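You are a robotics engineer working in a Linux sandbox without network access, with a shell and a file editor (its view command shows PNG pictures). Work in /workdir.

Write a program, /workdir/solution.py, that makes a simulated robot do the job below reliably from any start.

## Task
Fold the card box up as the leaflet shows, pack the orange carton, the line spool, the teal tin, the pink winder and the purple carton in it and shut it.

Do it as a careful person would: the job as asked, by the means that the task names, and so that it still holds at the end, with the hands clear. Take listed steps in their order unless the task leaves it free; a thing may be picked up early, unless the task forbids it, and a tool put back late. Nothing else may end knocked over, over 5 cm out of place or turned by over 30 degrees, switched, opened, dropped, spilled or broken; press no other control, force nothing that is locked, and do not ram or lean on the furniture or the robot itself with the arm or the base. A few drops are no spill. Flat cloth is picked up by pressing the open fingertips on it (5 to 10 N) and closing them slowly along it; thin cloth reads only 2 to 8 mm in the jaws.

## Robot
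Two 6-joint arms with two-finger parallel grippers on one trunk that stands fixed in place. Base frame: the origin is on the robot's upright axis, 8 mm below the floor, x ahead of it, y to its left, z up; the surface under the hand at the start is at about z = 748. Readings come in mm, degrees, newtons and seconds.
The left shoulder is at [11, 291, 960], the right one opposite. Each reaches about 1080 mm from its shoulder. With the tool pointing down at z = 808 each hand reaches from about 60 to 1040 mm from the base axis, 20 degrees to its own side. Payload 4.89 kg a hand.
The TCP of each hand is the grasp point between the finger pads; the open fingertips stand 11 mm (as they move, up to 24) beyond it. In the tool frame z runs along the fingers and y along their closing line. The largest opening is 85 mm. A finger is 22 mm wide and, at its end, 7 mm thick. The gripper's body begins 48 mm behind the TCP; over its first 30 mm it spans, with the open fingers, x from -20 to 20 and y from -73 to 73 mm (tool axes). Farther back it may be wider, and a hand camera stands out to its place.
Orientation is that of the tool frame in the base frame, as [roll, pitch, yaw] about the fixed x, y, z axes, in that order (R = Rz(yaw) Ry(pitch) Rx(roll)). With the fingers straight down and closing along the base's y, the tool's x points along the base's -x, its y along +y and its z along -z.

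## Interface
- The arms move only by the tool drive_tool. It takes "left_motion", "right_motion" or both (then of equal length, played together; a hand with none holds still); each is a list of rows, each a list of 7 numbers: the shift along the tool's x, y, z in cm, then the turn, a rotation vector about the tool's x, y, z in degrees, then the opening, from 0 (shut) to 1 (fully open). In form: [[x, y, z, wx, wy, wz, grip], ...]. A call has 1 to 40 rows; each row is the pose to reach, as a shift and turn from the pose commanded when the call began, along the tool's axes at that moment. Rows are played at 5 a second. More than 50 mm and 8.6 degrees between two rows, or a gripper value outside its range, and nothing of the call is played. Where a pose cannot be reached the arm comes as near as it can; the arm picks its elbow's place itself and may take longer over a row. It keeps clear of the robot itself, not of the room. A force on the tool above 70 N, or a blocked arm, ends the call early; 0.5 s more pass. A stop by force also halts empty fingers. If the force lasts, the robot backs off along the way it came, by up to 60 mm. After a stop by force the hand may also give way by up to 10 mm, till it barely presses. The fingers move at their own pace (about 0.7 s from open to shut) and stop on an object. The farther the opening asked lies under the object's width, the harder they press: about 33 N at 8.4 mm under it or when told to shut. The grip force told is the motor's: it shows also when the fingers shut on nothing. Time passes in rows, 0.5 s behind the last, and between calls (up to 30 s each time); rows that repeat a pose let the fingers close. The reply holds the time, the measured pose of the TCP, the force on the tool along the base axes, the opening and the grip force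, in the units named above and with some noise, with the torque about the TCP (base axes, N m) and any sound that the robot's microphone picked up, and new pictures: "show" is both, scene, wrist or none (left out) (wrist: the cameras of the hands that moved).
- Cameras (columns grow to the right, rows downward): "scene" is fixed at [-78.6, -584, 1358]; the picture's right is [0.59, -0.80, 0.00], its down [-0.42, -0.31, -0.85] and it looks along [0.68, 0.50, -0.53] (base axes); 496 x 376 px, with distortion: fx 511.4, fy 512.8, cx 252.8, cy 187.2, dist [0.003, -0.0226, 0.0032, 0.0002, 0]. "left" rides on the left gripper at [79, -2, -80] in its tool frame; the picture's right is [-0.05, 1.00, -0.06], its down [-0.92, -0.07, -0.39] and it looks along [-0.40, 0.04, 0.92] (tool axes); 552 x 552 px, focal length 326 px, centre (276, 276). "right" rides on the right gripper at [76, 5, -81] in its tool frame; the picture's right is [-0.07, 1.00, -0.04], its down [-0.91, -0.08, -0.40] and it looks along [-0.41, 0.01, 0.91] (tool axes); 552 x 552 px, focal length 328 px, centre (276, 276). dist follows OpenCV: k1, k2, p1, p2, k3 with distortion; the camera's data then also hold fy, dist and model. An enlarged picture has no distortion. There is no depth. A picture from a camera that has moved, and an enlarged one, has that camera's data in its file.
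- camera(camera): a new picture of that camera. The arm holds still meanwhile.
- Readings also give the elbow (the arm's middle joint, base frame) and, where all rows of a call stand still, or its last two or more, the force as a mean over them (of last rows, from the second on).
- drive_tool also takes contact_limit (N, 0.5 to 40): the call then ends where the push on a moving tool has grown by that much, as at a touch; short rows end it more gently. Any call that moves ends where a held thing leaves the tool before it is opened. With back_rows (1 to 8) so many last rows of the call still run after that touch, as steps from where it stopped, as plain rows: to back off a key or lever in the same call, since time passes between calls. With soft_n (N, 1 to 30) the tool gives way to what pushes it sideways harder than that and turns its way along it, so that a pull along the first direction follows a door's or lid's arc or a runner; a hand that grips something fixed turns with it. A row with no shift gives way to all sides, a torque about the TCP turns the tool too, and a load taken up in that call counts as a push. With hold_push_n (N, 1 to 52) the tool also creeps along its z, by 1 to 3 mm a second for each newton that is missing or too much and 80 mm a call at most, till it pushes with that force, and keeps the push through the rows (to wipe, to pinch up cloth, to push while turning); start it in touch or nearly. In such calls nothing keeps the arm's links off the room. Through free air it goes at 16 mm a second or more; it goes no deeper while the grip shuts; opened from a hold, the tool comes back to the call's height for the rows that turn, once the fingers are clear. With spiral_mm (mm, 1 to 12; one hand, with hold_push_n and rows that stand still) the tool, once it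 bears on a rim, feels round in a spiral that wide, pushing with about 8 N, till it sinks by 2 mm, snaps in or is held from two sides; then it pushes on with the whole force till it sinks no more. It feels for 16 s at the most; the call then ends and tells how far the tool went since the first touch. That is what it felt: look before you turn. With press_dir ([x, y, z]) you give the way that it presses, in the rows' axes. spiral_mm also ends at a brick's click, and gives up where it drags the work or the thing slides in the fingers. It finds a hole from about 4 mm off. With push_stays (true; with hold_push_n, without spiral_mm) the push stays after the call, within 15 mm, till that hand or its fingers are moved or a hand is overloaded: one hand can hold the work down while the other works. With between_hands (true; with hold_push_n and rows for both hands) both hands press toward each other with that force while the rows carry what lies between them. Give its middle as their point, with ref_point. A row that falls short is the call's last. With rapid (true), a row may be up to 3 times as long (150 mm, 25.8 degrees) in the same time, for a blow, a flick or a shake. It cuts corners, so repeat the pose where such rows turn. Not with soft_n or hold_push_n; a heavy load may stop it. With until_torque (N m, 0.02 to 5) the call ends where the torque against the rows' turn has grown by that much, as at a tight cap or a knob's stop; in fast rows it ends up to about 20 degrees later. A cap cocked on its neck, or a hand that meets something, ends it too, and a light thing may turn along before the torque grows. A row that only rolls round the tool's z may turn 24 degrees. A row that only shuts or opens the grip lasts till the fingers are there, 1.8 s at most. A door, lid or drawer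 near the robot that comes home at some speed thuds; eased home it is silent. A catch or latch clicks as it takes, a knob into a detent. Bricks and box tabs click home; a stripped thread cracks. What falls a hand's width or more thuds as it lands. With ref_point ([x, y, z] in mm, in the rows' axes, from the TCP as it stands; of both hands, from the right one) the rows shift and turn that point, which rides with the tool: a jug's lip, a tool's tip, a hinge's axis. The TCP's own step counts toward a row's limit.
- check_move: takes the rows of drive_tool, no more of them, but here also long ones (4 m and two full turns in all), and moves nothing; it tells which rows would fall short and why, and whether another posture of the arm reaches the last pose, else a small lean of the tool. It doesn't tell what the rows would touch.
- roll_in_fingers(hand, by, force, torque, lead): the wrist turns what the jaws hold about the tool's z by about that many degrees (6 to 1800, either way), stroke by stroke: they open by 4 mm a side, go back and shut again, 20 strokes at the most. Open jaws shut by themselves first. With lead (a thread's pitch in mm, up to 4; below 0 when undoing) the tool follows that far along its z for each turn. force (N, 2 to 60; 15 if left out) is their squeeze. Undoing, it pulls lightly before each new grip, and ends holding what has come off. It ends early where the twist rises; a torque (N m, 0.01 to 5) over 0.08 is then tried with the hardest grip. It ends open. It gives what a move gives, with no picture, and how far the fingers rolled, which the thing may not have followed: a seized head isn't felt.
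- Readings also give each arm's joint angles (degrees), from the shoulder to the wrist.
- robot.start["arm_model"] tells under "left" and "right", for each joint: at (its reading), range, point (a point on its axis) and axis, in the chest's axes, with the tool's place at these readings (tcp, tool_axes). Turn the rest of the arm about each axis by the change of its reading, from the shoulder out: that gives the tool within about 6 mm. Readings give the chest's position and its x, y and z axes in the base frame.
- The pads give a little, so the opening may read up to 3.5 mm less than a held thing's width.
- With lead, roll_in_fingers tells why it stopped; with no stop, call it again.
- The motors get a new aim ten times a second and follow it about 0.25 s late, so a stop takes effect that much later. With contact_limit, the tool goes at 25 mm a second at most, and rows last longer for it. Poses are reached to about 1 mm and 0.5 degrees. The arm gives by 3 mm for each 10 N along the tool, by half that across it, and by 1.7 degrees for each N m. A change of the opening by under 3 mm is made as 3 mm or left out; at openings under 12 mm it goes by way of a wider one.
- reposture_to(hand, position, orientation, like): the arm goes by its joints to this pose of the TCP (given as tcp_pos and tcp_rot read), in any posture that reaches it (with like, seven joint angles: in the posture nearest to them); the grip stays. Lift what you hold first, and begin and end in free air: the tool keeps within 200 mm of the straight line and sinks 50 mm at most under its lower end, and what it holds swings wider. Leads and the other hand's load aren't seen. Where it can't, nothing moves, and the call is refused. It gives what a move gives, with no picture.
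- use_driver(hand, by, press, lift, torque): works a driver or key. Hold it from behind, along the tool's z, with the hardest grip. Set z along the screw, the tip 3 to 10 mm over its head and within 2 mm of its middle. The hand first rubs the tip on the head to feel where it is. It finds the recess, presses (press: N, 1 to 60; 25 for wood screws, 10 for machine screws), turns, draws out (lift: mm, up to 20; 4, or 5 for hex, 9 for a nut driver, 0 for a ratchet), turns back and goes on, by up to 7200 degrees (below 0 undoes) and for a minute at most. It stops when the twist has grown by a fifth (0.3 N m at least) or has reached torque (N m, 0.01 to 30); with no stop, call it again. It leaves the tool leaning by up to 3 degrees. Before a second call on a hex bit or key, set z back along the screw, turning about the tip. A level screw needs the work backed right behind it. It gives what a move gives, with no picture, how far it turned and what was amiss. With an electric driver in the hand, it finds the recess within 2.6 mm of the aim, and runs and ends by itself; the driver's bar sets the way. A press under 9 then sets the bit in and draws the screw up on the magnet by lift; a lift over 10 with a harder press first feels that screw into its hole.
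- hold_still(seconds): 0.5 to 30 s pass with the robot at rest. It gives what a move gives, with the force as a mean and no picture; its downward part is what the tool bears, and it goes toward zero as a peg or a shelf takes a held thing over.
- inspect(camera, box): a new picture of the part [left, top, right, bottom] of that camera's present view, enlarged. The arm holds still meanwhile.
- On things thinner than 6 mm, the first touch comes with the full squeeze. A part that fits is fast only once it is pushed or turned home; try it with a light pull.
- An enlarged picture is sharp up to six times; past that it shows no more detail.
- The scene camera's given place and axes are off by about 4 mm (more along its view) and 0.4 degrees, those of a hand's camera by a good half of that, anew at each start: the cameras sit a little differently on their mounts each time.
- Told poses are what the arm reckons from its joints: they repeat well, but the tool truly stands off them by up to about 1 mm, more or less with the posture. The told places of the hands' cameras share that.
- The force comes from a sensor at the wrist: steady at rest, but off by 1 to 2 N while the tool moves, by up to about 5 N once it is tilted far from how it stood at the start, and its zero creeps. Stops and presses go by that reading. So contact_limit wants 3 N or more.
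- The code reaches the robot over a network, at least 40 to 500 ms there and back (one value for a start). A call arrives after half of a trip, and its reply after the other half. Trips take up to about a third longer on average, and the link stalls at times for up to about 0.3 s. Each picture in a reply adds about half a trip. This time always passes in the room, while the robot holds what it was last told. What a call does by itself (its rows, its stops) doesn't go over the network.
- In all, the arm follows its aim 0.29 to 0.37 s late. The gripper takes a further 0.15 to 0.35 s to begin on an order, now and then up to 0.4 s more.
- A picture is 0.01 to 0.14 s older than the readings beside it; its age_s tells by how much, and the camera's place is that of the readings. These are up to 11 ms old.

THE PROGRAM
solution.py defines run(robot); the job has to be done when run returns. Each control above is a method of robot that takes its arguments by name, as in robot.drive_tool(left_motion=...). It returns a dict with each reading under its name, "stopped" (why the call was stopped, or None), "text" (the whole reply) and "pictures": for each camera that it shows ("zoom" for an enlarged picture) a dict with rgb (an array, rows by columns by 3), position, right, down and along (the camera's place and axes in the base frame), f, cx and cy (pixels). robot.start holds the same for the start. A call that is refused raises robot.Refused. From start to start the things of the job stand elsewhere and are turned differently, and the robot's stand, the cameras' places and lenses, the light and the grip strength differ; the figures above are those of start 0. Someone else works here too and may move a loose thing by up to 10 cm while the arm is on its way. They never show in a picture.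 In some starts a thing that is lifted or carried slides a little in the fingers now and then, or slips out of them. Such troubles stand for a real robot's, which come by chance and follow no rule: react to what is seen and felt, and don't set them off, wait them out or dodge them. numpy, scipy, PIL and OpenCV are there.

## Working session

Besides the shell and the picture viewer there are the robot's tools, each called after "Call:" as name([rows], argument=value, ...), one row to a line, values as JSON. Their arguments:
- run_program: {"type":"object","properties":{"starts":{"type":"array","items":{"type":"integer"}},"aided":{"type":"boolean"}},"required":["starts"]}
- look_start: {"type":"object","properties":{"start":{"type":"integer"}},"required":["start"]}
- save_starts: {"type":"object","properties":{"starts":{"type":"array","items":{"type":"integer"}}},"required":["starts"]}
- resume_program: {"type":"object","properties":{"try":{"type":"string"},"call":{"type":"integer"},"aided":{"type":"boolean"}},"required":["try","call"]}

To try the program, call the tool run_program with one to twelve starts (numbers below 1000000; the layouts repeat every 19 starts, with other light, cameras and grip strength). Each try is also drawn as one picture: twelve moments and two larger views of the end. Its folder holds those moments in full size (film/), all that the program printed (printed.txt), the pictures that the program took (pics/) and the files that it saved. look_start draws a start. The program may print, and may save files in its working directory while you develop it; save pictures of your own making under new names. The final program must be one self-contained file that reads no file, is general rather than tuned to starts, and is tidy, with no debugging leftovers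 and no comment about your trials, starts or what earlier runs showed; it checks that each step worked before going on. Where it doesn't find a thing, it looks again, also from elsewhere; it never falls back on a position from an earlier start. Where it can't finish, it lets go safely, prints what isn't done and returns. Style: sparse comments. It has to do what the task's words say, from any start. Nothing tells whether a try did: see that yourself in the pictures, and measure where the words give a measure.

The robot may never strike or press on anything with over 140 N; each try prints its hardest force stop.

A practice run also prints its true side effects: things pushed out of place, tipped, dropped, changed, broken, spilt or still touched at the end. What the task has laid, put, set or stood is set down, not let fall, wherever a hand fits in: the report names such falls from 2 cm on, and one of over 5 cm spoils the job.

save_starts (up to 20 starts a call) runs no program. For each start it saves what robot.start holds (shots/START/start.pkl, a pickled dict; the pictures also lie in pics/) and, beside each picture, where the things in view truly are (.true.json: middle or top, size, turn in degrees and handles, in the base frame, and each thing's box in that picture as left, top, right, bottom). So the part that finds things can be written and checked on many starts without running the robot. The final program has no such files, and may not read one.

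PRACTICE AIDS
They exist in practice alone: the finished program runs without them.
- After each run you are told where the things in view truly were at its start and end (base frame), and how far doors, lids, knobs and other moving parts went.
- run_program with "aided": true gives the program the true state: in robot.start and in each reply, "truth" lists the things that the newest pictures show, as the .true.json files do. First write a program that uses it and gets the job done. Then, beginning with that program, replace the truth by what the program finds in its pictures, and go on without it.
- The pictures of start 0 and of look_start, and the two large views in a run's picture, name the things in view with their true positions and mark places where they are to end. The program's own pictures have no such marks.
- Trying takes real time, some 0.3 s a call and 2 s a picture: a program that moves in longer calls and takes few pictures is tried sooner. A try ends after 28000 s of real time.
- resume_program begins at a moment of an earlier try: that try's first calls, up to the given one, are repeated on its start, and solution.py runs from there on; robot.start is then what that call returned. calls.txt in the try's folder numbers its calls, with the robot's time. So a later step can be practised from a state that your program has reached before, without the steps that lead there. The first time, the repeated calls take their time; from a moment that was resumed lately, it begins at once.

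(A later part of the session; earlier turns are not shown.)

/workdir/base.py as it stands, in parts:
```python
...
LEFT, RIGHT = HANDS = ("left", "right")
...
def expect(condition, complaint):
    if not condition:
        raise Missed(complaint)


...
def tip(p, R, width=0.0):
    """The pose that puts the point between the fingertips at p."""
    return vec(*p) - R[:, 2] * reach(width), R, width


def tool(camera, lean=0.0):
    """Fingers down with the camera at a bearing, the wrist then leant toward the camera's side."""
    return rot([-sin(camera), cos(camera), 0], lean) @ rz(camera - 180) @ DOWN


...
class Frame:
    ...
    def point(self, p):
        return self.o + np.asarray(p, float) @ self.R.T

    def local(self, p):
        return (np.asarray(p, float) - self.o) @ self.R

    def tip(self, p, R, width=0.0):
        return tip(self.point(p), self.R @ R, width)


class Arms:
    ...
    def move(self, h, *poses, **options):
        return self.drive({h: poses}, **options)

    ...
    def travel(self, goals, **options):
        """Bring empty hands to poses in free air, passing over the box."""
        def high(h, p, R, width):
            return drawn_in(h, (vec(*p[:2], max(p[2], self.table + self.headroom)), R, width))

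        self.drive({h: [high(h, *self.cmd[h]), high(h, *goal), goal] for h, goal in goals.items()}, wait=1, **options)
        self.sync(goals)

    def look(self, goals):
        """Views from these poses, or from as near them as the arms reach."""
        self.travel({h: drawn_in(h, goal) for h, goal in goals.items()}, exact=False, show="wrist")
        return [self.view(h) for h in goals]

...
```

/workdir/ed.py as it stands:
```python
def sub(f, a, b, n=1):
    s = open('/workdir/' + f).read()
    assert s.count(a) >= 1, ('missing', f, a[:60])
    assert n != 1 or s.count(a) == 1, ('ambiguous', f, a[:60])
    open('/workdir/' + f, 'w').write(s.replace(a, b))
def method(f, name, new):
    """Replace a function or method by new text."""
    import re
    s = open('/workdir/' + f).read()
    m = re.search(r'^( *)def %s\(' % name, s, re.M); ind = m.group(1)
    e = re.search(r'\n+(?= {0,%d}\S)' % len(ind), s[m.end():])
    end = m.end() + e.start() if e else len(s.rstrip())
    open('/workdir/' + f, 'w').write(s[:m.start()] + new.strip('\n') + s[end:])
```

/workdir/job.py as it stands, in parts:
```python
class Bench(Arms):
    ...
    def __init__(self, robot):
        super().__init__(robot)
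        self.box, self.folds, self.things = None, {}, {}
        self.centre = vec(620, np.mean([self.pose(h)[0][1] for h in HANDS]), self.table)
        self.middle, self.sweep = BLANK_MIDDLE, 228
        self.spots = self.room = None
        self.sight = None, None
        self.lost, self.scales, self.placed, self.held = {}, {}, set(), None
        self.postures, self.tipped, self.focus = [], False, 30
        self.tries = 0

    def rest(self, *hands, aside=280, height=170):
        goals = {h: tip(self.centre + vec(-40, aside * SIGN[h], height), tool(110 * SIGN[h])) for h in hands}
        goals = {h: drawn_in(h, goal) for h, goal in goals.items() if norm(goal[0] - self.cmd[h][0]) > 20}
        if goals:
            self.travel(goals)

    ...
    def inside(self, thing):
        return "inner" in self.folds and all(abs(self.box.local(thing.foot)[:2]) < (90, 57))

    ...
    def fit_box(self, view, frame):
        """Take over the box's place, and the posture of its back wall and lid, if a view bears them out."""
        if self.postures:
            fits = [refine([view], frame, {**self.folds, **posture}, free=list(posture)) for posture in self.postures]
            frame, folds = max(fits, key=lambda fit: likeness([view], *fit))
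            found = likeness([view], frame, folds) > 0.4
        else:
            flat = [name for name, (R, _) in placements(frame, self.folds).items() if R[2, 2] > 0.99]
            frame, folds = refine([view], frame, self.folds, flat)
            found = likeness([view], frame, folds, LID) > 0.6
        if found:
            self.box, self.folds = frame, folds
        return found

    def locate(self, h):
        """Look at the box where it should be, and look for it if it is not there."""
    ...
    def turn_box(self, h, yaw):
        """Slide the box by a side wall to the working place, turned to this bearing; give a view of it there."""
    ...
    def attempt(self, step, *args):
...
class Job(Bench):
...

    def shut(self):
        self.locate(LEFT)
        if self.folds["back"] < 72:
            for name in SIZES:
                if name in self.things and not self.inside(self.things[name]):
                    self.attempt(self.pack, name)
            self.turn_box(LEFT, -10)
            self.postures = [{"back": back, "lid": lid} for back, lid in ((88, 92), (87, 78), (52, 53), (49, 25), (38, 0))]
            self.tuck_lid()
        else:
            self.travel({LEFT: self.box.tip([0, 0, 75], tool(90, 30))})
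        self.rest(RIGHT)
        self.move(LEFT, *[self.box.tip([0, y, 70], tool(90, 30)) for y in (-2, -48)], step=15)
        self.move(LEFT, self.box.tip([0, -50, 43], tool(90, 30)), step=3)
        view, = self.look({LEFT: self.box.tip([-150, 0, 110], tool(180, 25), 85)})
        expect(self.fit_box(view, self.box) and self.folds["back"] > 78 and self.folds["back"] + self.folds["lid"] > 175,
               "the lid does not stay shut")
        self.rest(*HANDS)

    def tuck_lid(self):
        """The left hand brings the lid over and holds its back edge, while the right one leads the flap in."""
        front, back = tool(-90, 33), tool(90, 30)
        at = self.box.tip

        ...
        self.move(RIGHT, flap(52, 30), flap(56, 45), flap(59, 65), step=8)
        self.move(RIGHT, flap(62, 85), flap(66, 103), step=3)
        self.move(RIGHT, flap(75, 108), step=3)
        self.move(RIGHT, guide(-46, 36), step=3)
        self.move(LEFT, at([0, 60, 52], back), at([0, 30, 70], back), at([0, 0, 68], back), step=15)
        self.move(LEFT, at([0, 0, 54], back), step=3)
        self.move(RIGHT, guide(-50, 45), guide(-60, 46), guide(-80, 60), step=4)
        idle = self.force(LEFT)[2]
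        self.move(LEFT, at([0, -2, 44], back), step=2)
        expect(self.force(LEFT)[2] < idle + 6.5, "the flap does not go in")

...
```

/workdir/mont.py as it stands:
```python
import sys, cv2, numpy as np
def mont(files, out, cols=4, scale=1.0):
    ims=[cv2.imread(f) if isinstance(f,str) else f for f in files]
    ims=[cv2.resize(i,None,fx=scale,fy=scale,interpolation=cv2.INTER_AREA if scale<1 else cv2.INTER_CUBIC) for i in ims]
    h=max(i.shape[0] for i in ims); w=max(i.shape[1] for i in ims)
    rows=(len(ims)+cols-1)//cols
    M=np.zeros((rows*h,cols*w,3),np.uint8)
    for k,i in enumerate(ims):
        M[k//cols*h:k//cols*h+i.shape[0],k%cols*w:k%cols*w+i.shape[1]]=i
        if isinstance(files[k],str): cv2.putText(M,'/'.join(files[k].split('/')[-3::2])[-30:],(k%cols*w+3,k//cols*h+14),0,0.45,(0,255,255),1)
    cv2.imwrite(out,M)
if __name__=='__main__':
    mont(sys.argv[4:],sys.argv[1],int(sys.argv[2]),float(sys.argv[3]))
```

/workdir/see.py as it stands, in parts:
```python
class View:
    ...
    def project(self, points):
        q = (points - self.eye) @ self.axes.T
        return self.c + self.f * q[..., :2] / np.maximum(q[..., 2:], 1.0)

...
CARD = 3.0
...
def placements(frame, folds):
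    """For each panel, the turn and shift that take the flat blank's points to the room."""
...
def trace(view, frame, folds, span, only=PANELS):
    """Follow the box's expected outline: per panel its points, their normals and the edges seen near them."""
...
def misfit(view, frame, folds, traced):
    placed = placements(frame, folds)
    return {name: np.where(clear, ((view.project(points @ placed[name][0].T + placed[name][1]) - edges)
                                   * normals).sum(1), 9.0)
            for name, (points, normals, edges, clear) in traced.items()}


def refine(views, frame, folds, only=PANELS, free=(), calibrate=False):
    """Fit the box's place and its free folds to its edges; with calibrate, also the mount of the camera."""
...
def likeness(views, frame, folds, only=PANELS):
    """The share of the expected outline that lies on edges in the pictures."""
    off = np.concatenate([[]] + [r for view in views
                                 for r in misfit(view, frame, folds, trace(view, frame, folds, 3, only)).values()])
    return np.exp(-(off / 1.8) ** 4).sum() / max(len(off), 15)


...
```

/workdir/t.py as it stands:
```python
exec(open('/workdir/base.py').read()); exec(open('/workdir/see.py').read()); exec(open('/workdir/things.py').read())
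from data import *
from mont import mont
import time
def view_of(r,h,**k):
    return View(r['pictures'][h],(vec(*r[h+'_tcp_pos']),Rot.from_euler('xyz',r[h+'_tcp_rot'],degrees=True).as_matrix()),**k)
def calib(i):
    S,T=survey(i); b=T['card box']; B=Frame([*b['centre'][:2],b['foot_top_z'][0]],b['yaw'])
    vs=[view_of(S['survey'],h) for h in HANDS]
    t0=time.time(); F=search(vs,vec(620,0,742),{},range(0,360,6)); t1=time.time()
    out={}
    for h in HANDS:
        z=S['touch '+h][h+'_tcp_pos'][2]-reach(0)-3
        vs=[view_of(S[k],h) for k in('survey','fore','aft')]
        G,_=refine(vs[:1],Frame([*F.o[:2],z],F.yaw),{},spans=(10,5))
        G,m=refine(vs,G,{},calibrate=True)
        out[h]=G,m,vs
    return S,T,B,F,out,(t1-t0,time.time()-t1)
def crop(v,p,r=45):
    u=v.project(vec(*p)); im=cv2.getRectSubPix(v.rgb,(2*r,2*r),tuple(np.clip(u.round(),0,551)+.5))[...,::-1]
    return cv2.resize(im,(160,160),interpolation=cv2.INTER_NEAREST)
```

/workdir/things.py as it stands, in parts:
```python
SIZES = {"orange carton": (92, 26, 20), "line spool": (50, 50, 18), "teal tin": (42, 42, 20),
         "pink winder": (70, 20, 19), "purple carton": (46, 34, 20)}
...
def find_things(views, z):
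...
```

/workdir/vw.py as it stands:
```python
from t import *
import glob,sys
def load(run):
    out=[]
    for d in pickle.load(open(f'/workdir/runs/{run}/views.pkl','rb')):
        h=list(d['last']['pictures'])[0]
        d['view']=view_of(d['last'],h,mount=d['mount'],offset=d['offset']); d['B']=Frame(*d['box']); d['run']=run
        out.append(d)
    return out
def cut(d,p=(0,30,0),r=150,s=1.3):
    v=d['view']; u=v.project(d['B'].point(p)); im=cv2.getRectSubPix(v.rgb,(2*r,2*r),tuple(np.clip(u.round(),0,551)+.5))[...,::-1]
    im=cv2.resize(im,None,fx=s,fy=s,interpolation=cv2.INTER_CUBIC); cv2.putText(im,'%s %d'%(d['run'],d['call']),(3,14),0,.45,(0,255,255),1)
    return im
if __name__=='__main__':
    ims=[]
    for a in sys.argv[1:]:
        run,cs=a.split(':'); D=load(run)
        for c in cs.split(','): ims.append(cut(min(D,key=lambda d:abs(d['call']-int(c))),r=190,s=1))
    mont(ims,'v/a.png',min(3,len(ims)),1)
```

```bash
cd /workdir && cat > sh.py <<'E'
from vw import *
ims=[]
for run in sys.argv[1:]:
    for d in [d for d in load(run) if d['truth']['card box lid']['now']>60]:
        v=d['view']; b=d['truth']['card box']; B=Frame([*b['centre'][:2],d['B'].o[2]],b['yaw'])
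        folds={**d['folds'],'back':88,'lid':92}
        F,fo=refine([v],Frame(*d['guess']),folds,free=['back','lid'])
        print(run,d['call'],d['ok'],'%.2f'%likeness([v],F,fo),round(fo['back']),round(fo['lid']))
        im=v.rgb[...,::-1].copy()
        tr=trace(v,F,fo,3); mf=misfit(v,F,fo,tr); pl=placements(F,fo)
        for n,(p,_,e,c) in tr.items():
            for u,m in zip(v.project(p@pl[n][0].T+pl[n][1]),mf[n]): cv2.circle(im,tuple(np.int32(u.round())),1,(0,255,0) if abs(m)<1.8 else (0,0,255),-1)
        ims.append(im[130:450,90:460])
mont(ims,'v/a.png',3,1)
E
python3 sh.py 046_start12 046_start2 046_start3 046_start7
```

```text
046_start12 323 True 0.66 85 100
046_start12 326 True 0.79 84 98
046_start12 330 True 0.68 85 100
046_start12 333 True 0.73 84 98
046_start12 337 True 0.68 85 100
046_start2 323 True 0.79 85 98
046_start3 313 True 0.85 84 98
046_start7 338 True 0.72 84 99
```

View /workdir/v/a.png

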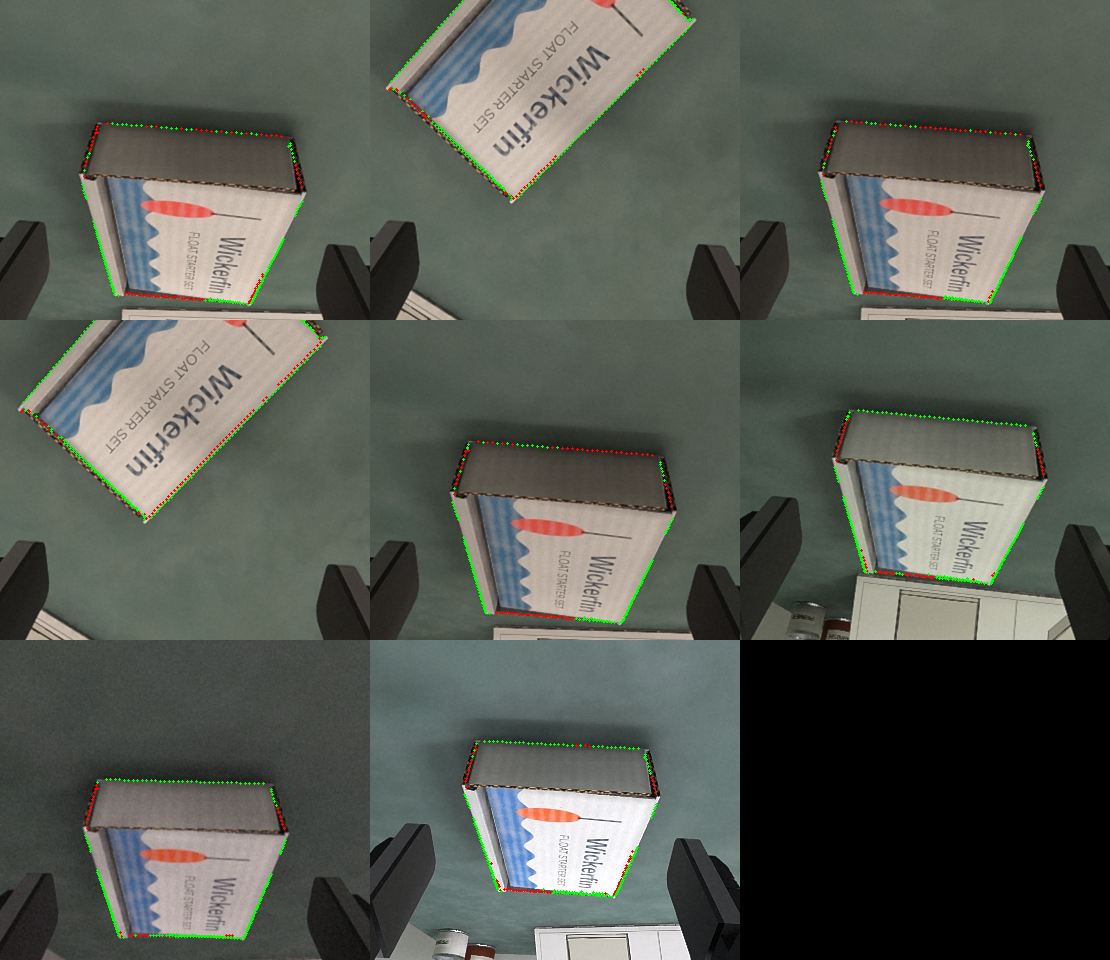

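```bash
cd /workdir && for r in runs/046_start{2,3,7,13,18}; do echo $r; awk '/shut the lid/,0' $r/log.txt | grep -E "^[0-9]+ t[0-9]+ shut|heard" | cut -c1-100; done; awk '/shut the lid/,0' runs/046_start3/log.txt | grep tuck_lid | tail -8 | cut -c1-140; grep -h "heard" runs/046_*/log.txt | sort | uniq -c;  for r in runs/046_*; do awk '/shut the lid/{exit} /things/{l=$0} END{print l}' $r/log.txt; done
```

```text
runs/046_start2
321 t905 shut L[1.7,-47.7,69.8] F[0,-2,1] w0.0/27
322 t907 shut L[1.7,-49.0,43.0] F[0,-3,1] w0.0/28
runs/046_start3
311 t869 shut L[-0.5,-47.9,70.4] F[-0,2,-2] w0.0/22
312 t872 shut L[0.2,-49.5,42.9] F[-1,2,-1] w0.0/22
runs/046_start7
336 t1041 shut L[-0.5,-48.3,69.8] F[1,1,0] w0.0/22
337 t1044 shut L[-0.1,-50.3,42.9] F[2,1,-0] w0.0/23
runs/046_start13
334 t898 shut L[-0.0,-47.4,71.0] F[-0,1,-1] w0.0/23
335 t901 shut L[0.1,-49.6,44.1] F[0,1,-0] w0.0/23
runs/046_start18
324 t939 shut L[-0.5,-47.7,70.3] F[-0,-0,1] w0.0/14
325 t942 shut L[-0.5,-49.3,43.3] F[0,0,0] w0.0/15
302 t849 tuck_lid<shut l[0.3,57.6,40.9] F[-6,5,19] w0.0/19 R[0.1,-59.5,85.7] F[-0,-0,0] w0.0/24
303 t851 tuck_lid<shut l[0.7,57.5,40.6] F[-5,4,18] w0.0/19 R[0.0,-56.6,67.1] F[-0,-3,3] w0.0/19
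304 t853 tuck_lid<shut l[0.8,57.3,40.5] F[-4,6,18] w0.0/19 R[0.0,-59.1,50.2] F[1,-4,1] w0.0/19
305 t855 tuck_lid<shut l[1.0,57.3,40.5] F[-3,6,17] w0.0/19 R[0.1,-58.1,40.8] F[-4,-6,17] w0.0/19
306 t858 tuck_lid<shut L[-0.8,0.2,68.4] F[-1,2,-2] w0.0/22 r[0.2,-57.8,40.8] F[-4,-2,18] w0.0/20
307 t860 tuck_lid<shut L[-0.2,-0.3,56.8] F[-1,1,2] w0.0/19 r[0.3,-58.1,40.8] F[-4,-3,18] w0.0/19
308 t863 tuck_lid<shut R[-0.1,-91.6,58.2] F[0,-0,0] w0.0/23
309 t865 tuck_lid<shut L[-0.5,-1.6,44.9] F[-0,2,1] w0.0/19
     10    ! heard: click, click
   things oran[-33,36,13 y0 e0,-0] line[-56,-13,13 e1,0] teal[-12,-11,13 e0,0] pink[62,3,13 y0 e1,1] purp[32,-8,13 y0 e0,0]
   things oran[-32,36,14 y0 e1,-1] line[-57,-11,12 e1,-1] teal[-11,-10,14 e1,-1] pink[66,4,13 y-1 e1,-0] purp[33,-8,13 y0 e-0,-0]
   things oran[-33,35,12 y0 e-0,-1] line[-57,-11,12 e-1,-1] teal[-12,-8,12 e-1,-1] pink[64,3,12 y0 e-0,-1] purp[32,-7,13 y0 e-1,-0]
   things oran[-30,36,12 y0 e0,0] line[-57,-11,12 e0,1] teal[-13,-11,13 e0,1] pink[63,3,12 y0 e-0,1] purp[30,-10,12 y0 e-0,1]
   things oran[-31,36,13 y0 e-0,0] line[-55,-13,13 e-1,-0] teal[-9,-12,14 e-0,-0] pink[62,3,13 y0 e-0,-0] purp[34,-8,13 y0 e-1,0]
   things oran[-34,36,13 y0 e0,-1] line[-57,-8,11 e0,0] teal[-10,-9,12 e0,0] pink[67,0,13 y-1 e-1,-0] purp[34,-7,13 y0 e-1,-0]
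   things oran[-29,35,13 y0 e-1,-0] line[-54,-13,12 e-0,1] teal[-9,-12,14 e-1,-0] pink[63,2,12 y0 e-0,-0] purp[31,-8,13 y0 e0,-0]
   things oran[-33,35,13 y0 e1,0] line[-54,-11,12 e0,1] teal[-7,-12,14 e-0,-0] pink[64,2,12 y0 e-0,1] purp[35,-8,13 y0 e0,0]
   things oran[-31,35,14 y0 e-0,1] line[-54,-12,12 e1,0] teal[-8,-11,13 e-0,0] pink[63,3,12 y0 e0,0] purp[33,-9,13 y0 e0,1]
   things oran[-33,36,13 y0 e1,-1] line[-57,-11,12 e0,-1] teal[-12,-11,13 e1,-0] pink[62,3,13 y0 e1,0] purp[29,-7,14 y0 e0,-0]
```

```bash
cd /workdir && python3 - <<'E'
from ed import *
sub('job.py','''        self.move(LEFT, self.box.tip([0, -50, 43], tool(90, 30)), step=3)
        view, = self.look({LEFT: self.box.tip([-150, 0, 110], tool(180, 25), 85)})
        expect(self.fit_box(view, self.box) and self.folds["back"] > 78 and self.folds["back"] + self.folds["lid"] > 175,
               "the lid does not stay shut")
''','''        self.move(LEFT, self.box.tip([0, -50, 46], tool(90, 30)), step=3)
        # Seen from behind, a lid that stands ajar hides the front wall.
        view, = self.look({LEFT: self.box.tip([0, 90, 125], tool(90, 27), 85)})
        expect(self.fit_box(view, self.box) and self.folds["back"] > 78
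               and likeness([view], self.box, {**self.folds, "back": 87, "lid": 93}, ("front", "top")) > 0.4,
               "the lid does not stay shut")
''')
E
./mk 046_start12:17 '_lk=likeness
def likeness(v,f,fo,only=PANELS):
    r=_lk(v,f,fo,only)
    if only==("front","top"): print("crest %.2f"%r,JOB[0].folds["back"],JOB[0].folds["lid"],angles(TR))
    return r' '_mv=Bench.move; SK=[1]
def move(self,h,*p,**k):
    if SK and sys._getframe(1).f_code.co_name=="shut" and k.get("step")==3: return SK.pop()
    return _mv(self,h,*p,**k)
Bench.move=move'
```

```text
resume 046_start12 call 295
```

Call:
resume_program(try="046_start12", call=295, aided=true)

```text
start 12: the program ran to its end; ended at 898 s after 29 calls; force stops 0; side effects: none; picture: runs/047_start12/film.png
truly, at the start (base frame, mm): card box middle [646.0, -14.0, 737.0], turned -104.0 degrees; orange carton middle [595.0, -209.0, 745.0], turned 6.0 degrees; card box inside top [648.0, -14.0, 738.0], turned -104.0 degrees; line spool middle [775.0, -284.0, 745.0], turned 166.0 degrees; teal tin middle [714.0, -270.0, 745.0], turned -18.0 degrees; pink winder middle [609.0, 208.0, 745.0], turned 97.0 degrees; purple carton middle [737.0, 234.0, 745.0], turned -102.0 degrees; card box left front ear middle [596.0, 112.0, 737.0], turned to 0.0 degrees (shut 90.0, open 0.0); card box left side middle [673.0, 94.0, 737.0], turned to 0.0 degrees (shut 90.0, open 0.0); card box left back ear middle [748.0, 75.0, 737.0], turned to 0.0 degrees (shut 90.0, open 0.0); card box right back ear middle [695.0, -139.0, 737.0], turned to 0.0 degrees (shut 90.0, open 0.0); card box right side middle [620.0, -121.0, 737.0], turned to 0.0 degrees (shut 90.0, open 0.0); card box front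 wall middle [570.0, 5.0, 737.0], turned to -0.0 degrees (shut 90.0, open 0.0); card box wall top middle [549.0, 10.0, 737.0], turned to -0.0 degrees (shut 90.0, open 0.0); card box left lid wing middle [820.0, 47.0, 737.0], turned to 0.0 degrees (shut 90.0, open 0.0); card box inner wall middle [527.0, 16.0, 737.0], turned to 0.0 degrees (shut 90.0, open 0.0)
truly, at the end (base frame, mm): card box middle [667.0, -99.0, 737.0], turned -10.0 degrees; card box inside top [668.0, -97.0, 738.0], turned -10.0 degrees; card box wall top middle [657.0, -154.0, 775.0], turned to 80.1 degrees (shut 90.0, open 0.0); card box front wall middle [657.0, -157.0, 756.0], turned to 89.3 degrees (shut 90.0, open 0.0); card box inner wall middle [658.0, -150.0, 757.0], turned to 98.7 degrees (shut 90.0, open 0.0); card box lid flap middle [659.0, -145.0, 753.0], turned to 82.8 degrees (shut 90.0, open 0.0); card box lid middle [668.0, -92.0, 771.0], turned to 96.5 degrees (shut 90.0, open 0.0); card box right side middle [757.0, -115.0, 756.0], turned to 92.0 degrees (shut 90.0, open 0.0); card box right lid wing middle [753.0, -108.0, 757.0], turned to 92.6 degrees (shut 90.0, open 0.0); card box left side middle [577.0, -83.0, 756.0], turned to 90.1 degrees (shut 90.0, open 0.0); card box left lid wing middle [583.0, -78.0, 757.0], turned to 92.0 degrees (shut 90.0, open 0.0); card box back wall middle [678.0, -39.0, 756.0], turned to 87.0 degrees (shut 90.0, open 0.0); primer tin middle [1014.0, -382.0, 763.0], turned -110.0 degrees
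truly, parts that move: card box left front ear turns from 90 (shut) to 0 (open) degrees: 0 at the start, -69.8 to 167.9 on the way, 89.5 at the end; card box left side turns from 90 (shut) to 0 (open) degrees: 0 at the start, 0 to 157.7 on the way, 90.1 at the end; card box left back ear turns from 90 (shut) to 0 (open) degrees: 0 at the start, -69.7 to 168.1 on the way, 89.3 at the end; card box right back ear turns from 90 (shut) to 0 (open) degrees: 0 at the start, -69.2 to 168.3 on the way, 89.4 at the end; card box right side turns from 90 (shut) to 0 (open) degrees: 0 at the start, 0 to 157.5 on the way, 92 at the end; card box front wall turns from 90 (shut) to 0 (open) degrees: -0 at the start, -0 to 91.7 on the way, 89.3 at the end; card box wall top turns from 90 (shut) to 0 (open) degrees: -0 at the start, -0 to 97.2 on the way, 80.1 at the end; card box left lid wing turns from 90 (shut) to 0 (open) degrees: 0 at the start, 0 to 162.4 on the way, 92 at the end
crest 0.99 85.94525442238857 97.11874554640355 BW=87 FW=89 IW=98 LBE=89 LFE=89 LLW=92 LS=90 LID=96 LF=82 RBE=89 RFE=89 RLW=92 RS=92 WT=80
finished
t=898 BW=87 FW=89 IW=98 LBE=89 LFE=89 LLW=92 LS=90 LID=96 LF=82 RBE=89 RFE=89 RLW=92 RS=92 WT=80
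```

```bash
cd /workdir && sed -i 's/at(\[0, -2, 44\], back)/at([0, -2, 47], back)/' job.py && sed -i 's/at(\[0, -2, 44\], back)/at([0, -2, 54], back)/' solution.py && grep -c "0, -2, 54" solution.py
```

```text
1
```

Call:
resume_program(try="046_start12", call=295, aided=true)

```text
start 12: the program ran to its end; ended at 919 s after 36 calls; force stops 0; side effects: none; picture: runs/048_start12/film.png
truly, at the start (base frame, mm): card box middle [646.0, -14.0, 737.0], turned -104.0 degrees; orange carton middle [595.0, -209.0, 745.0], turned 6.0 degrees; card box inside top [648.0, -14.0, 738.0], turned -104.0 degrees; line spool middle [775.0, -284.0, 745.0], turned 166.0 degrees; teal tin middle [714.0, -270.0, 745.0], turned -18.0 degrees; pink winder middle [609.0, 208.0, 745.0], turned 97.0 degrees; purple carton middle [737.0, 234.0, 745.0], turned -102.0 degrees; card box left front ear middle [596.0, 112.0, 737.0], turned to 0.0 degrees (shut 90.0, open 0.0); card box left side middle [673.0, 94.0, 737.0], turned to 0.0 degrees (shut 90.0, open 0.0); card box left back ear middle [748.0, 75.0, 737.0], turned to 0.0 degrees (shut 90.0, open 0.0); card box right back ear middle [695.0, -139.0, 737.0], turned to 0.0 degrees (shut 90.0, open 0.0); card box right side middle [620.0, -121.0, 737.0], turned to 0.0 degrees (shut 90.0, open 0.0); card box front wall middle [570.0, 5.0, 737.0], turned to -0.0 degrees (shut 90.0, open 0.0); card box wall top middle [549.0, 10.0, 737.0], turned to -0.0 degrees (shut 90.0, open 0.0); card box left lid wing middle [820.0, 47.0, 737.0], turned to 0.0 degrees (shut 90.0, open 0.0); card box inner wall middle [527.0, 16.0, 737.0], turned to 0.0 degrees (shut 90.0, open 0.0)
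truly, at the end (base frame, mm): card box middle [667.0, -98.0, 737.0], turned -10.0 degrees; card box inside top [667.0, -96.0, 738.0], turned -10.0 degrees; card box wall top middle [657.0, -153.0, 775.0], turned to 80.1 degrees (shut 90.0, open 0.0); card box front wall middle [657.0, -157.0, 756.0], turned to 89.3 degrees (shut 90.0, open 0.0); card box inner wall middle [658.0, -150.0, 757.0], turned to 98.7 degrees (shut 90.0, open 0.0); card box lid flap middle [659.0, -145.0, 761.0], turned to 86.1 degrees (shut 90.0, open 0.0); card box lid middle [668.0, -91.0, 775.0], turned to 93.0 degrees (shut 90.0, open 0.0); card box right lid wing middle [753.0, -108.0, 761.0], turned to 93.1 degrees (shut 90.0, open 0.0); card box right side middle [756.0, -114.0, 756.0], turned to 92.0 degrees (shut 90.0, open 0.0); card box left lid wing middle [582.0, -79.0, 761.0], turned to 92.4 degrees (shut 90.0, open 0.0); card box left side middle [577.0, -82.0, 756.0], turned to 90.1 degrees (shut 90.0, open 0.0); card box back wall middle [677.0, -39.0, 756.0], turned to 86.6 degrees (shut 90.0, open 0.0); primer tin middle [1014.0, -382.0, 763.0], turned -110.0 degrees
truly, parts that move: card box left front ear turns from 90 (shut) to 0 (open) degrees: 0 at the start, 0 to 0 on the way, 0 at the end; card box left side turns from 90 (shut) to 0 (open) degrees: 0 at the start, 0 to 90.2 on the way, 90.1 at the end; card box left back ear turns from 90 (shut) to 0 (open) degrees: 0 at the start, 0 to 107.7 on the way, 89.2 at the end; card box right back ear turns from 90 (shut) to 0 (open) degrees: 0 at the start, 0 to 108.2 on the way, 89.4 at the end; card box right side turns from 90 (shut) to 0 (open) degrees: 0 at the start, 0 to 92 on the way, 92 at the end; card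 box front wall turns from 90 (shut) to 0 (open) degrees: -0 at the start, -0 to 90.6 on the way, 89.3 at the end; card box wall top turns from 90 (shut) to 0 (open) degrees: -0 at the start, -0 to 80.1 on the way, 80.1 at the end; card box left lid wing turns from 90 (shut) to 0 (open) degrees: 0 at the start, 0 to 93 on the way, 92.4 at the end
crest 0.22 83.39201817336246 86.49247312305573 BW=85 FW=89 IW=98 LBE=89 LFE=89 LLW=92 LS=90 LID=84 LF=89 RBE=89 RFE=89 RLW=93 RS=92 WT=80
missed 323 shut () the lid does not stay shut
crest 0.91 84.83342095189562 94.00713629435188 BW=86 FW=89 IW=98 LBE=89 LFE=89 LLW=92 LS=90 LID=93 LF=86 RBE=89 RFE=89 RLW=93 RS=92 WT=80
finished
t=919 BW=86 FW=89 IW=98 LBE=89 LFE=89 LLW=92 LS=90 LID=93 LF=86 RBE=89 RFE=89 RLW=93 RS=92 WT=80
```

```bash
cd /workdir && sed -i 's/self.box.tip(\[0, -50, 46\]/self.box.tip([0, -50, 45]/' job.py && python3 - <<'E'
import json,glob,cv2,numpy as np
from mont import mont
ims=[]
for i in range(60):
    T=json.load(open(f'shots/{i}/pics/000_scene.true.json')); T=T if isinstance(T,list) else T['things']
    t=[t for t in T if 'leaflet' in t['name']]
    if not t: continue
    t=t[0]; c=json.load(open(f'shots/{i}/pics/000_scene.json'))
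    if not ims: print(t,list(c))
    import pickle; P=pickle.load(open(f'shots/{i}/start.pkl','rb'))['pictures']['scene']
    q=np.array([P[k] for k in('right','down','along')])@(np.array(t['centre'])-P['position']); u=q[:2]/q[2]*P['f']+(P['cx'],P['cy'])
    if 70<u[0]<420 and u[1]>65:
        im=cv2.resize(cv2.getRectSubPix(P['rgb'],(200,200),tuple(u))[...,::-1],(300,300),interpolation=cv2.INTER_CUBIC); cv2.putText(im,str(i),(3,14),0,.5,(0,255,255)); ims.append(im)
print(len(ims)); mont(ims[::max(1,len(ims)//8)][:8],'v/a.png',4,1)
E
./mk 046_start12:17 '_ex=expect; SK=["the lid is not held"]
def expect(c,m):
    if m in SK: SK.remove(m); c=False
    _ex(c,m)'
```

```text
{'name': 'card box leaflet', 'centre': [840.0, -18.0, 878.0], 'size': [420.0, 193.0, 265.0], 'yaw': -85.0, 'tilt': 0, 'foot_top_z': [745.0, 1010.0], 'box': [-1, 53, 160, 268]} ['position', 'right', 'down', 'along', 'f', 'cx', 'cy', 'fy', 'dist', 'model', 'age_s']
3
resume 046_start12 call 295
```

View /workdir/v/a.png

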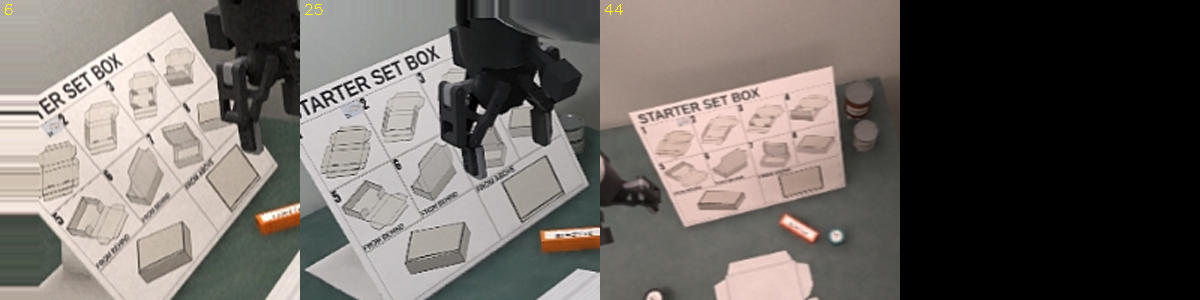

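Call:
resume_program(try="046_start12", call=295, aided=true)

```text
start 12: the program ran to its end; ended at 966 s after 39 calls; force stops 0; side effects: none; picture: runs/049_start12/film.png
truly, at the start (base frame, mm): card box middle [646.0, -14.0, 737.0], turned -104.0 degrees; orange carton middle [595.0, -209.0, 745.0], turned 6.0 degrees; card box inside top [648.0, -14.0, 738.0], turned -104.0 degrees; line spool middle [775.0, -284.0, 745.0], turned 166.0 degrees; teal tin middle [714.0, -270.0, 745.0], turned -18.0 degrees; pink winder middle [609.0, 208.0, 745.0], turned 97.0 degrees; purple carton middle [737.0, 234.0, 745.0], turned -102.0 degrees; card box left front ear middle [596.0, 112.0, 737.0], turned to 0.0 degrees (shut 90.0, open 0.0); card box left side middle [673.0, 94.0, 737.0], turned to 0.0 degrees (shut 90.0, open 0.0); card box left back ear middle [748.0, 75.0, 737.0], turned to 0.0 degrees (shut 90.0, open 0.0); card box right back ear middle [695.0, -139.0, 737.0], turned to 0.0 degrees (shut 90.0, open 0.0); card box right side middle [620.0, -121.0, 737.0], turned to 0.0 degrees (shut 90.0, open 0.0); card box front wall middle [570.0, 5.0, 737.0], turned to -0.0 degrees (shut 90.0, open 0.0); card box wall top middle [549.0, 10.0, 737.0], turned to -0.0 degrees (shut 90.0, open 0.0); card box left lid wing middle [820.0, 47.0, 737.0], turned to 0.0 degrees (shut 90.0, open 0.0); card box inner wall middle [527.0, 16.0, 737.0], turned to 0.0 degrees (shut 90.0, open 0.0)
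truly, at the end (base frame, mm): card box middle [660.0, -130.0, 737.0], turned -10.0 degrees; orange carton middle [633.0, -96.0, 748.0], turned 176.0 degrees; card box inside top [660.0, -128.0, 738.0], turned -10.0 degrees; line spool middle [603.0, -134.0, 748.0], turned -137.0 degrees; teal tin middle [647.0, -140.0, 748.0], turned 36.0 degrees; pink winder middle [721.0, -142.0, 748.0], turned 170.0 degrees; purple carton middle [690.0, -146.0, 748.0], turned -100.0 degrees; card box lid flap middle [683.0, 5.0, 867.0], turned to 52.6 degrees (shut 90.0, open 0.0); card box wall top middle [650.0, -185.0, 775.0], turned to 80.0 degrees (shut 90.0, open 0.0); card box right lid wing middle [763.0, -41.0, 815.0], turned to 93.6 degrees (shut 90.0, open 0.0); card box lid middle [680.0, -15.0, 806.0], turned to 25.6 degrees (shut 90.0, open 0.0); card box left lid wing middle [593.0, -11.0, 815.0], turned to 93.0 degrees (shut 90.0, open 0.0); card box inner wall middle [651.0, -181.0, 757.0], turned to 98.7 degrees (shut 90.0, open 0.0); card box front wall middle [650.0, -188.0, 756.0], turned to 89.3 degrees (shut 90.0, open 0.0); card box right side middle [749.0, -145.0, 756.0], turned to 91.9 degrees (shut 90.0, open 0.0); card box right back ear middle [737.0, -88.0, 755.0], turned to 94.3 degrees (shut 90.0, open 0.0)
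truly, parts that move: card box left front ear turns from 90 (shut) to 0 (open) degrees: 0 at the start, 0 to 0 on the way, 0 at the end; card box left side turns from 90 (shut) to 0 (open) degrees: 0 at the start, 0 to 90.2 on the way, 90 at the end; card box left back ear turns from 90 (shut) to 0 (open) degrees: 0 at the start, 0 to 109.3 on the way, 94.3 at the end; card box right back ear turns from 90 (shut) to 0 (open) degrees: 0 at the start, 0 to 109.7 on the way, 94.3 at the end; card box right side turns from 90 (shut) to 0 (open) degrees: 0 at the start, 0 to 92 on the way, 91.9 at the end; card box front wall turns from 90 (shut) to 0 (open) degrees: -0 at the start, -0 to 90 on the way, 89.3 at the end; card box wall top turns from 90 (shut) to 0 (open) degrees: -0 at the start, -0 to 80 on the way, 80 at the end; card box left lid wing turns from 90 (shut) to 0 (open) degrees: 0 at the start, 0 to 93 on the way, 93 at the end
missed 311 shut () the lid is not held
missed 321 shut () the lid does not stay shut
missed 328 shut () the box is not to be seen
missed 334 shut () the box is not to be seen
ENDED in step 17 SystemError('too many')
t=966 BW=35 FW=89 IW=98 LBE=94 LFE=89 LLW=93 LS=90 LID=25 LF=52 RBE=94 RFE=89 RLW=93 RS=91 WT=80
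```

```bash
cd /workdir && ./cl 049_start12 311 330 200 | sed -E 's/ (FW|IW|LFE|RFE|LLW|RLW|WT|LBE|RBE|RS)=[0-9]+//g' | cut -c1-150; python3 vw.py 049_start12:316,321,324
```

```text
311 tuck_lid L[0.1,58.3,41.1] F[-6,7,24] r[1.0,-59.1,39.7] F[0,-2,15]
   MISSED 311 shut () the lid is not held
312 retreat l[0.5,57.9,41.1] F[-5,6,24] R[1.5,-60.6,39.5] F[1,-1,3] w8.0/0
313 retreat l[1.8,58.3,40.0] F[-0,5,21] R[1.3,-57.6,162.6] F[-0,-0,0] w8.0/0
314 retreat L[1.7,58.2,42.2] F[1,1,1] w8.0/0
315 retreat L[0.9,56.2,159.2] F[1,1,1] w8.0/0
316 travel R[8.4,-202.2,163.3] F[1,-1,0]
317 travel L[39.5,60.3,192.8] F[0,-0,0] w85.2/0 | BW=51 LID=31 LF=52 box[-2,-31,2] -0.3
   fit True like 0.60/0.56 at 662,-102,735 350 back 86 err 2.5,-26.7,-0.0
   things oran[-30,2,13 y5 e-0,-0] line[-53,-41,13 e-0,-1] teal[-9,-39,13 e0,-1] pink[65,-29,13 y-1 e1,-1] purp[35,-38,13 y0 e-0,1]
318 travel L[-0.6,0.0,75.0] F[1,-0,2]
319 shut L[-0.1,-48.5,70.0] F[1,2,1]
320 shut L[0.9,-48.9,47.8] F[0,2,8]
321 travel L[0.1,90.0,125.8] F[1,1,2] w85.2/0 | BW=31 LID=25 LF=52 box[3,-28,2] -0.0
   fit False like 0.00/0.00 at 662,-102,735 350 back 86 err 2.6,-27.7,-0.0
   MISSED 321 shut () the lid does not stay shut
322 retreat L[0.0,89.7,125.8] F[1,1,2] w85.2/0
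323 retreat L[-0.2,90.0,180.6] F[1,1,1] w85.2/0
324 travel L[40.0,63.6,201.6] F[0,0,0] w85.2/0 | BW=35 LID=25 LF=52 box[3,-28,2] -0.0
   fit False like 0.12/0.12 at 662,-102,735 350 back 86 err 2.6,-27.7,-0.0
325 travel L[-25.2,251.2,390.7] F[-0,-0,0] w85.2/0 R[32.6,-83.8,389.0] F[0,-0,0] w84.8/0 | LID=25 LF=52 box[3,-28,2] -0.0
326 travel R[13.1,-199.1,170.4] F[0,-1,0]
327 travel L[156.6,195.0,203.0] F[0,0,1] w85.2/0 | LID=25 LF=52 box[3,-28,2] -0.0
   fit False like 0.00/0.09 at 662,-102,735 350 back 86 err 2.6,-27.7,-0.0
328 travel L[-25.8,250.7,390.0] F[-0,0,0] w85.2/0 R[31.3,-83.3,389.2] F[-0,-1,0] w84.8/0 | LID=25 LF=52 box[3,-28,2] -0.0
   MISSED 328 shut () the box is not to be seen
329 travel R[12.0,-198.8,170.4] F[-0,-0,0]
330 travel L[8.1,81.5,202.0] F[1,1,1] w85.2/0 | BW=35 LID=25 LF=52 box[3,-28,2] -0.0
   fit False like 0.18/0.17 at 662,-102,735 350 back 86 err 2.6,-27.7,-0.0
```

View /workdir/v/a.png

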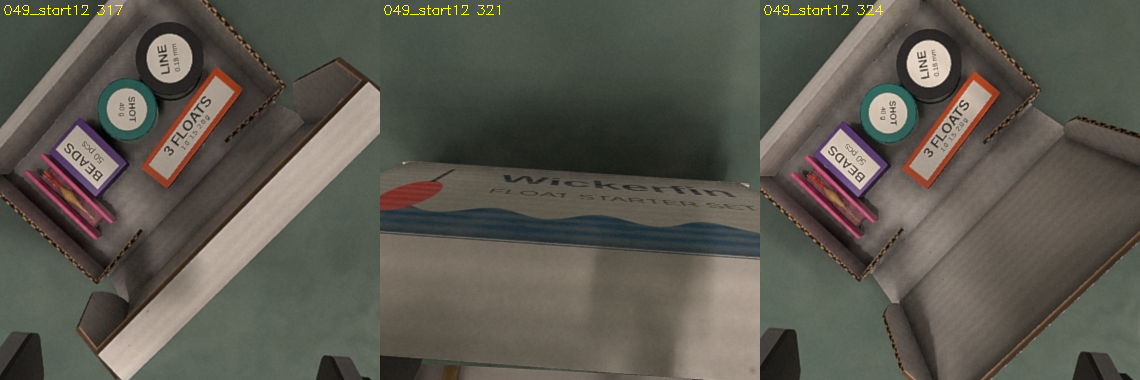

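```bash
cd /workdir && cat > ms.py <<'E'
from vw import *
P=[{"back": back, "lid": lid} for back, lid in ((88, 92), (52, 53), (50, 28),(36,25), (38, 0))]
for d in load('049_start12')+load('048_start12'):
    if d['call'] not in (317,324,330,326): continue
    v=d['view']; b=d['truth']['card box']; G=Frame(*d['guess']); out=[]; t0=time.time()
    for dy,p in product((0,-14,-28,-42,14),P):
        F,fo=refine([v],Frame(G.point([0,dy,0]),G.yaw),{**d['folds'],**p},free=list(p))
        out.append((likeness([v],F,fo),dy,fo['back'],fo['lid'],*F.local(b['centre'])[:2]))
    print(d['run'],d['call'],d['truth']['card box back wall']['now'],d['truth']['card box lid']['now'],'%.0fs'%(time.time()-t0))
    for o in sorted(out)[::-1][:4]: print('   %.2f dy%d back %.0f lid %.0f err %.0f %.0f'%o)
E
python3 ms.py
```

```text
049_start12 317 51.3 31.6 5s
   0.60 dy-42 back 52 lid 31 err -2 1
   0.59 dy-28 back 90 lid 84 err 0 1
   0.55 dy-28 back 34 lid 74 err -2 1
   0.49 dy14 back 65 lid 39 err -1 -45
049_start12 324 35.4 25.6 5s
   0.66 dy-28 back 34 lid 29 err -1 1
   0.45 dy-28 back 40 lid 62 err 2 1
   0.40 dy-42 back 36 lid 28 err 2 -2
   0.38 dy-28 back 37 lid 3 err -1 1
049_start12 330 35.4 25.6 5s
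   0.66 dy-42 back 34 lid 29 err -1 0
   0.66 dy-28 back 34 lid 29 err -1 0
   0.54 dy-28 back 36 lid 25 err -1 0
   0.46 dy-28 back 40 lid 59 err 3 0
048_start12 326 85.6 84.6 5s
   0.83 dy0 back 83 lid 87 err 0 1
   0.65 dy14 back 83 lid 88 err -0 -9
   0.49 dy0 back 92 lid 72 err -0 -5
   0.43 dy-28 back -21 lid 146 err -6 26
048_start12 330 86.6 93.0 4s
   0.93 dy0 back 85 lid 94 err 0 2
   0.93 dy14 back 85 lid 94 err 0 1
   0.84 dy-14 back 97 lid 82 err 0 1
   0.61 dy-42 back 85 lid 91 err 1 2
```

```bash
cd /workdir && python3 - <<'E'
from ed import *
sub('job.py','self.postures, self.tipped, self.focus = [], False, 30','self.postures, self.slides, self.tipped, self.focus = [], [0], False, 30')
sub('job.py','''            fits = [refine([view], frame, {**self.folds, **posture}, free=list(posture)) for posture in self.postures]
''','''            fits = [refine([view], Frame(frame.point(slide * Y), frame.yaw), {**self.folds, **posture}, free=posture)
                    for posture, slide in product(self.postures, self.slides)]
''')
method('job.py','shut','''
    def shut(self):
        contents = find_things([self.locate(LEFT)], self.table + CARD)
        if self.folds["back"] < 72 or len(contents) > 1:
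            for name in SIZES:
                if name in self.things and not self.inside(self.things[name]):
                    self.attempt(self.pack, name)
            self.turn_box(LEFT, -10)
            self.postures = [dict(back=a, lid=b) for a, b in ((88, 92), (52, 53), (50, 28), (36, 25), (38, 0))]
            self.slides, self.headroom = [0, -14, -28, -42], 195
            self.tuck_lid()
        else:
            self.travel({LEFT: self.box.tip([0, 0, 75], tool(90, 30))})
        self.rest(RIGHT)
        self.move(LEFT, *[self.box.tip([0, y, 70], tool(90, 30)) for y in (-2, -48)], step=15)
        self.move(LEFT, self.box.tip([0, -50, 45], tool(90, 30)), step=3)
        # Seen from behind, a lid that stands ajar hides the front wall.
        view, = self.look({LEFT: self.box.tip([0, 120, 175], tool(90, 27), 85)})
        expect(self.fit_box(view, self.box) and self.folds["back"] > 78
               and likeness([view], self.box, {**self.folds, "back": 87, "lid": 93}, ("front", "top")) > 0.5,
               "the lid does not stay shut")
        self.rest(*HANDS)
''')
E
./mk 046_start12:17 '_ex=expect; SK=["the lid is not held"]
def expect(c,m):
    if m in SK: SK.remove(m); c=False
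    _ex(c,m)' '_lk=likeness
def likeness(v,f,fo,only=PANELS):
    r=_lk(v,f,fo,only)
    if only==("front","top"): print("crest %.2f"%r)
    return r'
```

```text
resume 046_start12 call 295
```

Call:
resume_program(try="046_start12", call=295, aided=true)

```text
start 12: the program ran to its end; ended at 985 s after 53 calls; force stops 0; side effects: none; picture: runs/050_start12/film.png
truly, at the start (base frame, mm): card box middle [646.0, -14.0, 737.0], turned -104.0 degrees; orange carton middle [595.0, -209.0, 745.0], turned 6.0 degrees; card box inside top [648.0, -14.0, 738.0], turned -104.0 degrees; line spool middle [775.0, -284.0, 745.0], turned 166.0 degrees; teal tin middle [714.0, -270.0, 745.0], turned -18.0 degrees; pink winder middle [609.0, 208.0, 745.0], turned 97.0 degrees; purple carton middle [737.0, 234.0, 745.0], turned -102.0 degrees; card box left front ear middle [596.0, 112.0, 737.0], turned to 0.0 degrees (shut 90.0, open 0.0); card box left side middle [673.0, 94.0, 737.0], turned to 0.0 degrees (shut 90.0, open 0.0); card box left back ear middle [748.0, 75.0, 737.0], turned to 0.0 degrees (shut 90.0, open 0.0); card box right back ear middle [695.0, -139.0, 737.0], turned to 0.0 degrees (shut 90.0, open 0.0); card box right side middle [620.0, -121.0, 737.0], turned to 0.0 degrees (shut 90.0, open 0.0); card box front wall middle [570.0, 5.0, 737.0], turned to -0.0 degrees (shut 90.0, open 0.0); card box wall top middle [549.0, 10.0, 737.0], turned to -0.0 degrees (shut 90.0, open 0.0); card box left lid wing middle [820.0, 47.0, 737.0], turned to 0.0 degrees (shut 90.0, open 0.0); card box inner wall middle [527.0, 16.0, 737.0], turned to 0.0 degrees (shut 90.0, open 0.0)
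truly, at the end (base frame, mm): card box middle [666.0, -99.0, 737.0], turned -10.0 degrees; card box inside top [666.0, -98.0, 738.0], turned -10.0 degrees; card box wall top middle [656.0, -154.0, 775.0], turned to 80.2 degrees (shut 90.0, open 0.0); card box front wall middle [655.0, -158.0, 756.0], turned to 89.3 degrees (shut 90.0, open 0.0); card box inner wall middle [657.0, -151.0, 757.0], turned to 98.6 degrees (shut 90.0, open 0.0); card box lid flap middle [657.0, -146.0, 758.0], turned to 85.2 degrees (shut 90.0, open 0.0); card box lid middle [667.0, -92.0, 774.0], turned to 94.1 degrees (shut 90.0, open 0.0); card box right lid wing middle [752.0, -109.0, 760.0], turned to 93.0 degrees (shut 90.0, open 0.0); card box right side middle [755.0, -115.0, 756.0], turned to 91.9 degrees (shut 90.0, open 0.0); card box left lid wing middle [581.0, -80.0, 760.0], turned to 92.3 degrees (shut 90.0, open 0.0); card box left side middle [576.0, -84.0, 756.0], turned to 90.3 degrees (shut 90.0, open 0.0); card box back wall middle [676.0, -40.0, 756.0], turned to 86.7 degrees (shut 90.0, open 0.0); primer tin middle [1014.0, -382.0, 763.0], turned -110.0 degrees
truly, parts that move: card box left front ear turns from 90 (shut) to 0 (open) degrees: 0 at the start, 0 to 0 on the way, 0 at the end; card box left side turns from 90 (shut) to 0 (open) degrees: 0 at the start, 0 to 90.3 on the way, 90.3 at the end; card box left back ear turns from 90 (shut) to 0 (open) degrees: 0 at the start, 0 to 109.7 on the way, 89.3 at the end; card box right back ear turns from 90 (shut) to 0 (open) degrees: 0 at the start, 0 to 110.1 on the way, 89.4 at the end; card box right side turns from 90 (shut) to 0 (open) degrees: 0 at the start, 0 to 92 on the way, 91.9 at the end; card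 box front wall turns from 90 (shut) to 0 (open) degrees: -0 at the start, -0 to 90.5 on the way, 89.3 at the end; card box wall top turns from 90 (shut) to 0 (open) degrees: -0 at the start, -0 to 80.2 on the way, 80.2 at the end; card box left lid wing turns from 90 (shut) to 0 (open) degrees: 0 at the start, 0 to 93 on the way, 92.3 at the end
missed 311 shut () the lid is not held
crest 0.85
finished
t=985 BW=86 FW=89 IW=98 LBE=89 LFE=89 LLW=92 LS=90 LID=94 LF=85 RBE=89 RFE=89 RLW=93 RS=91 WT=80
```

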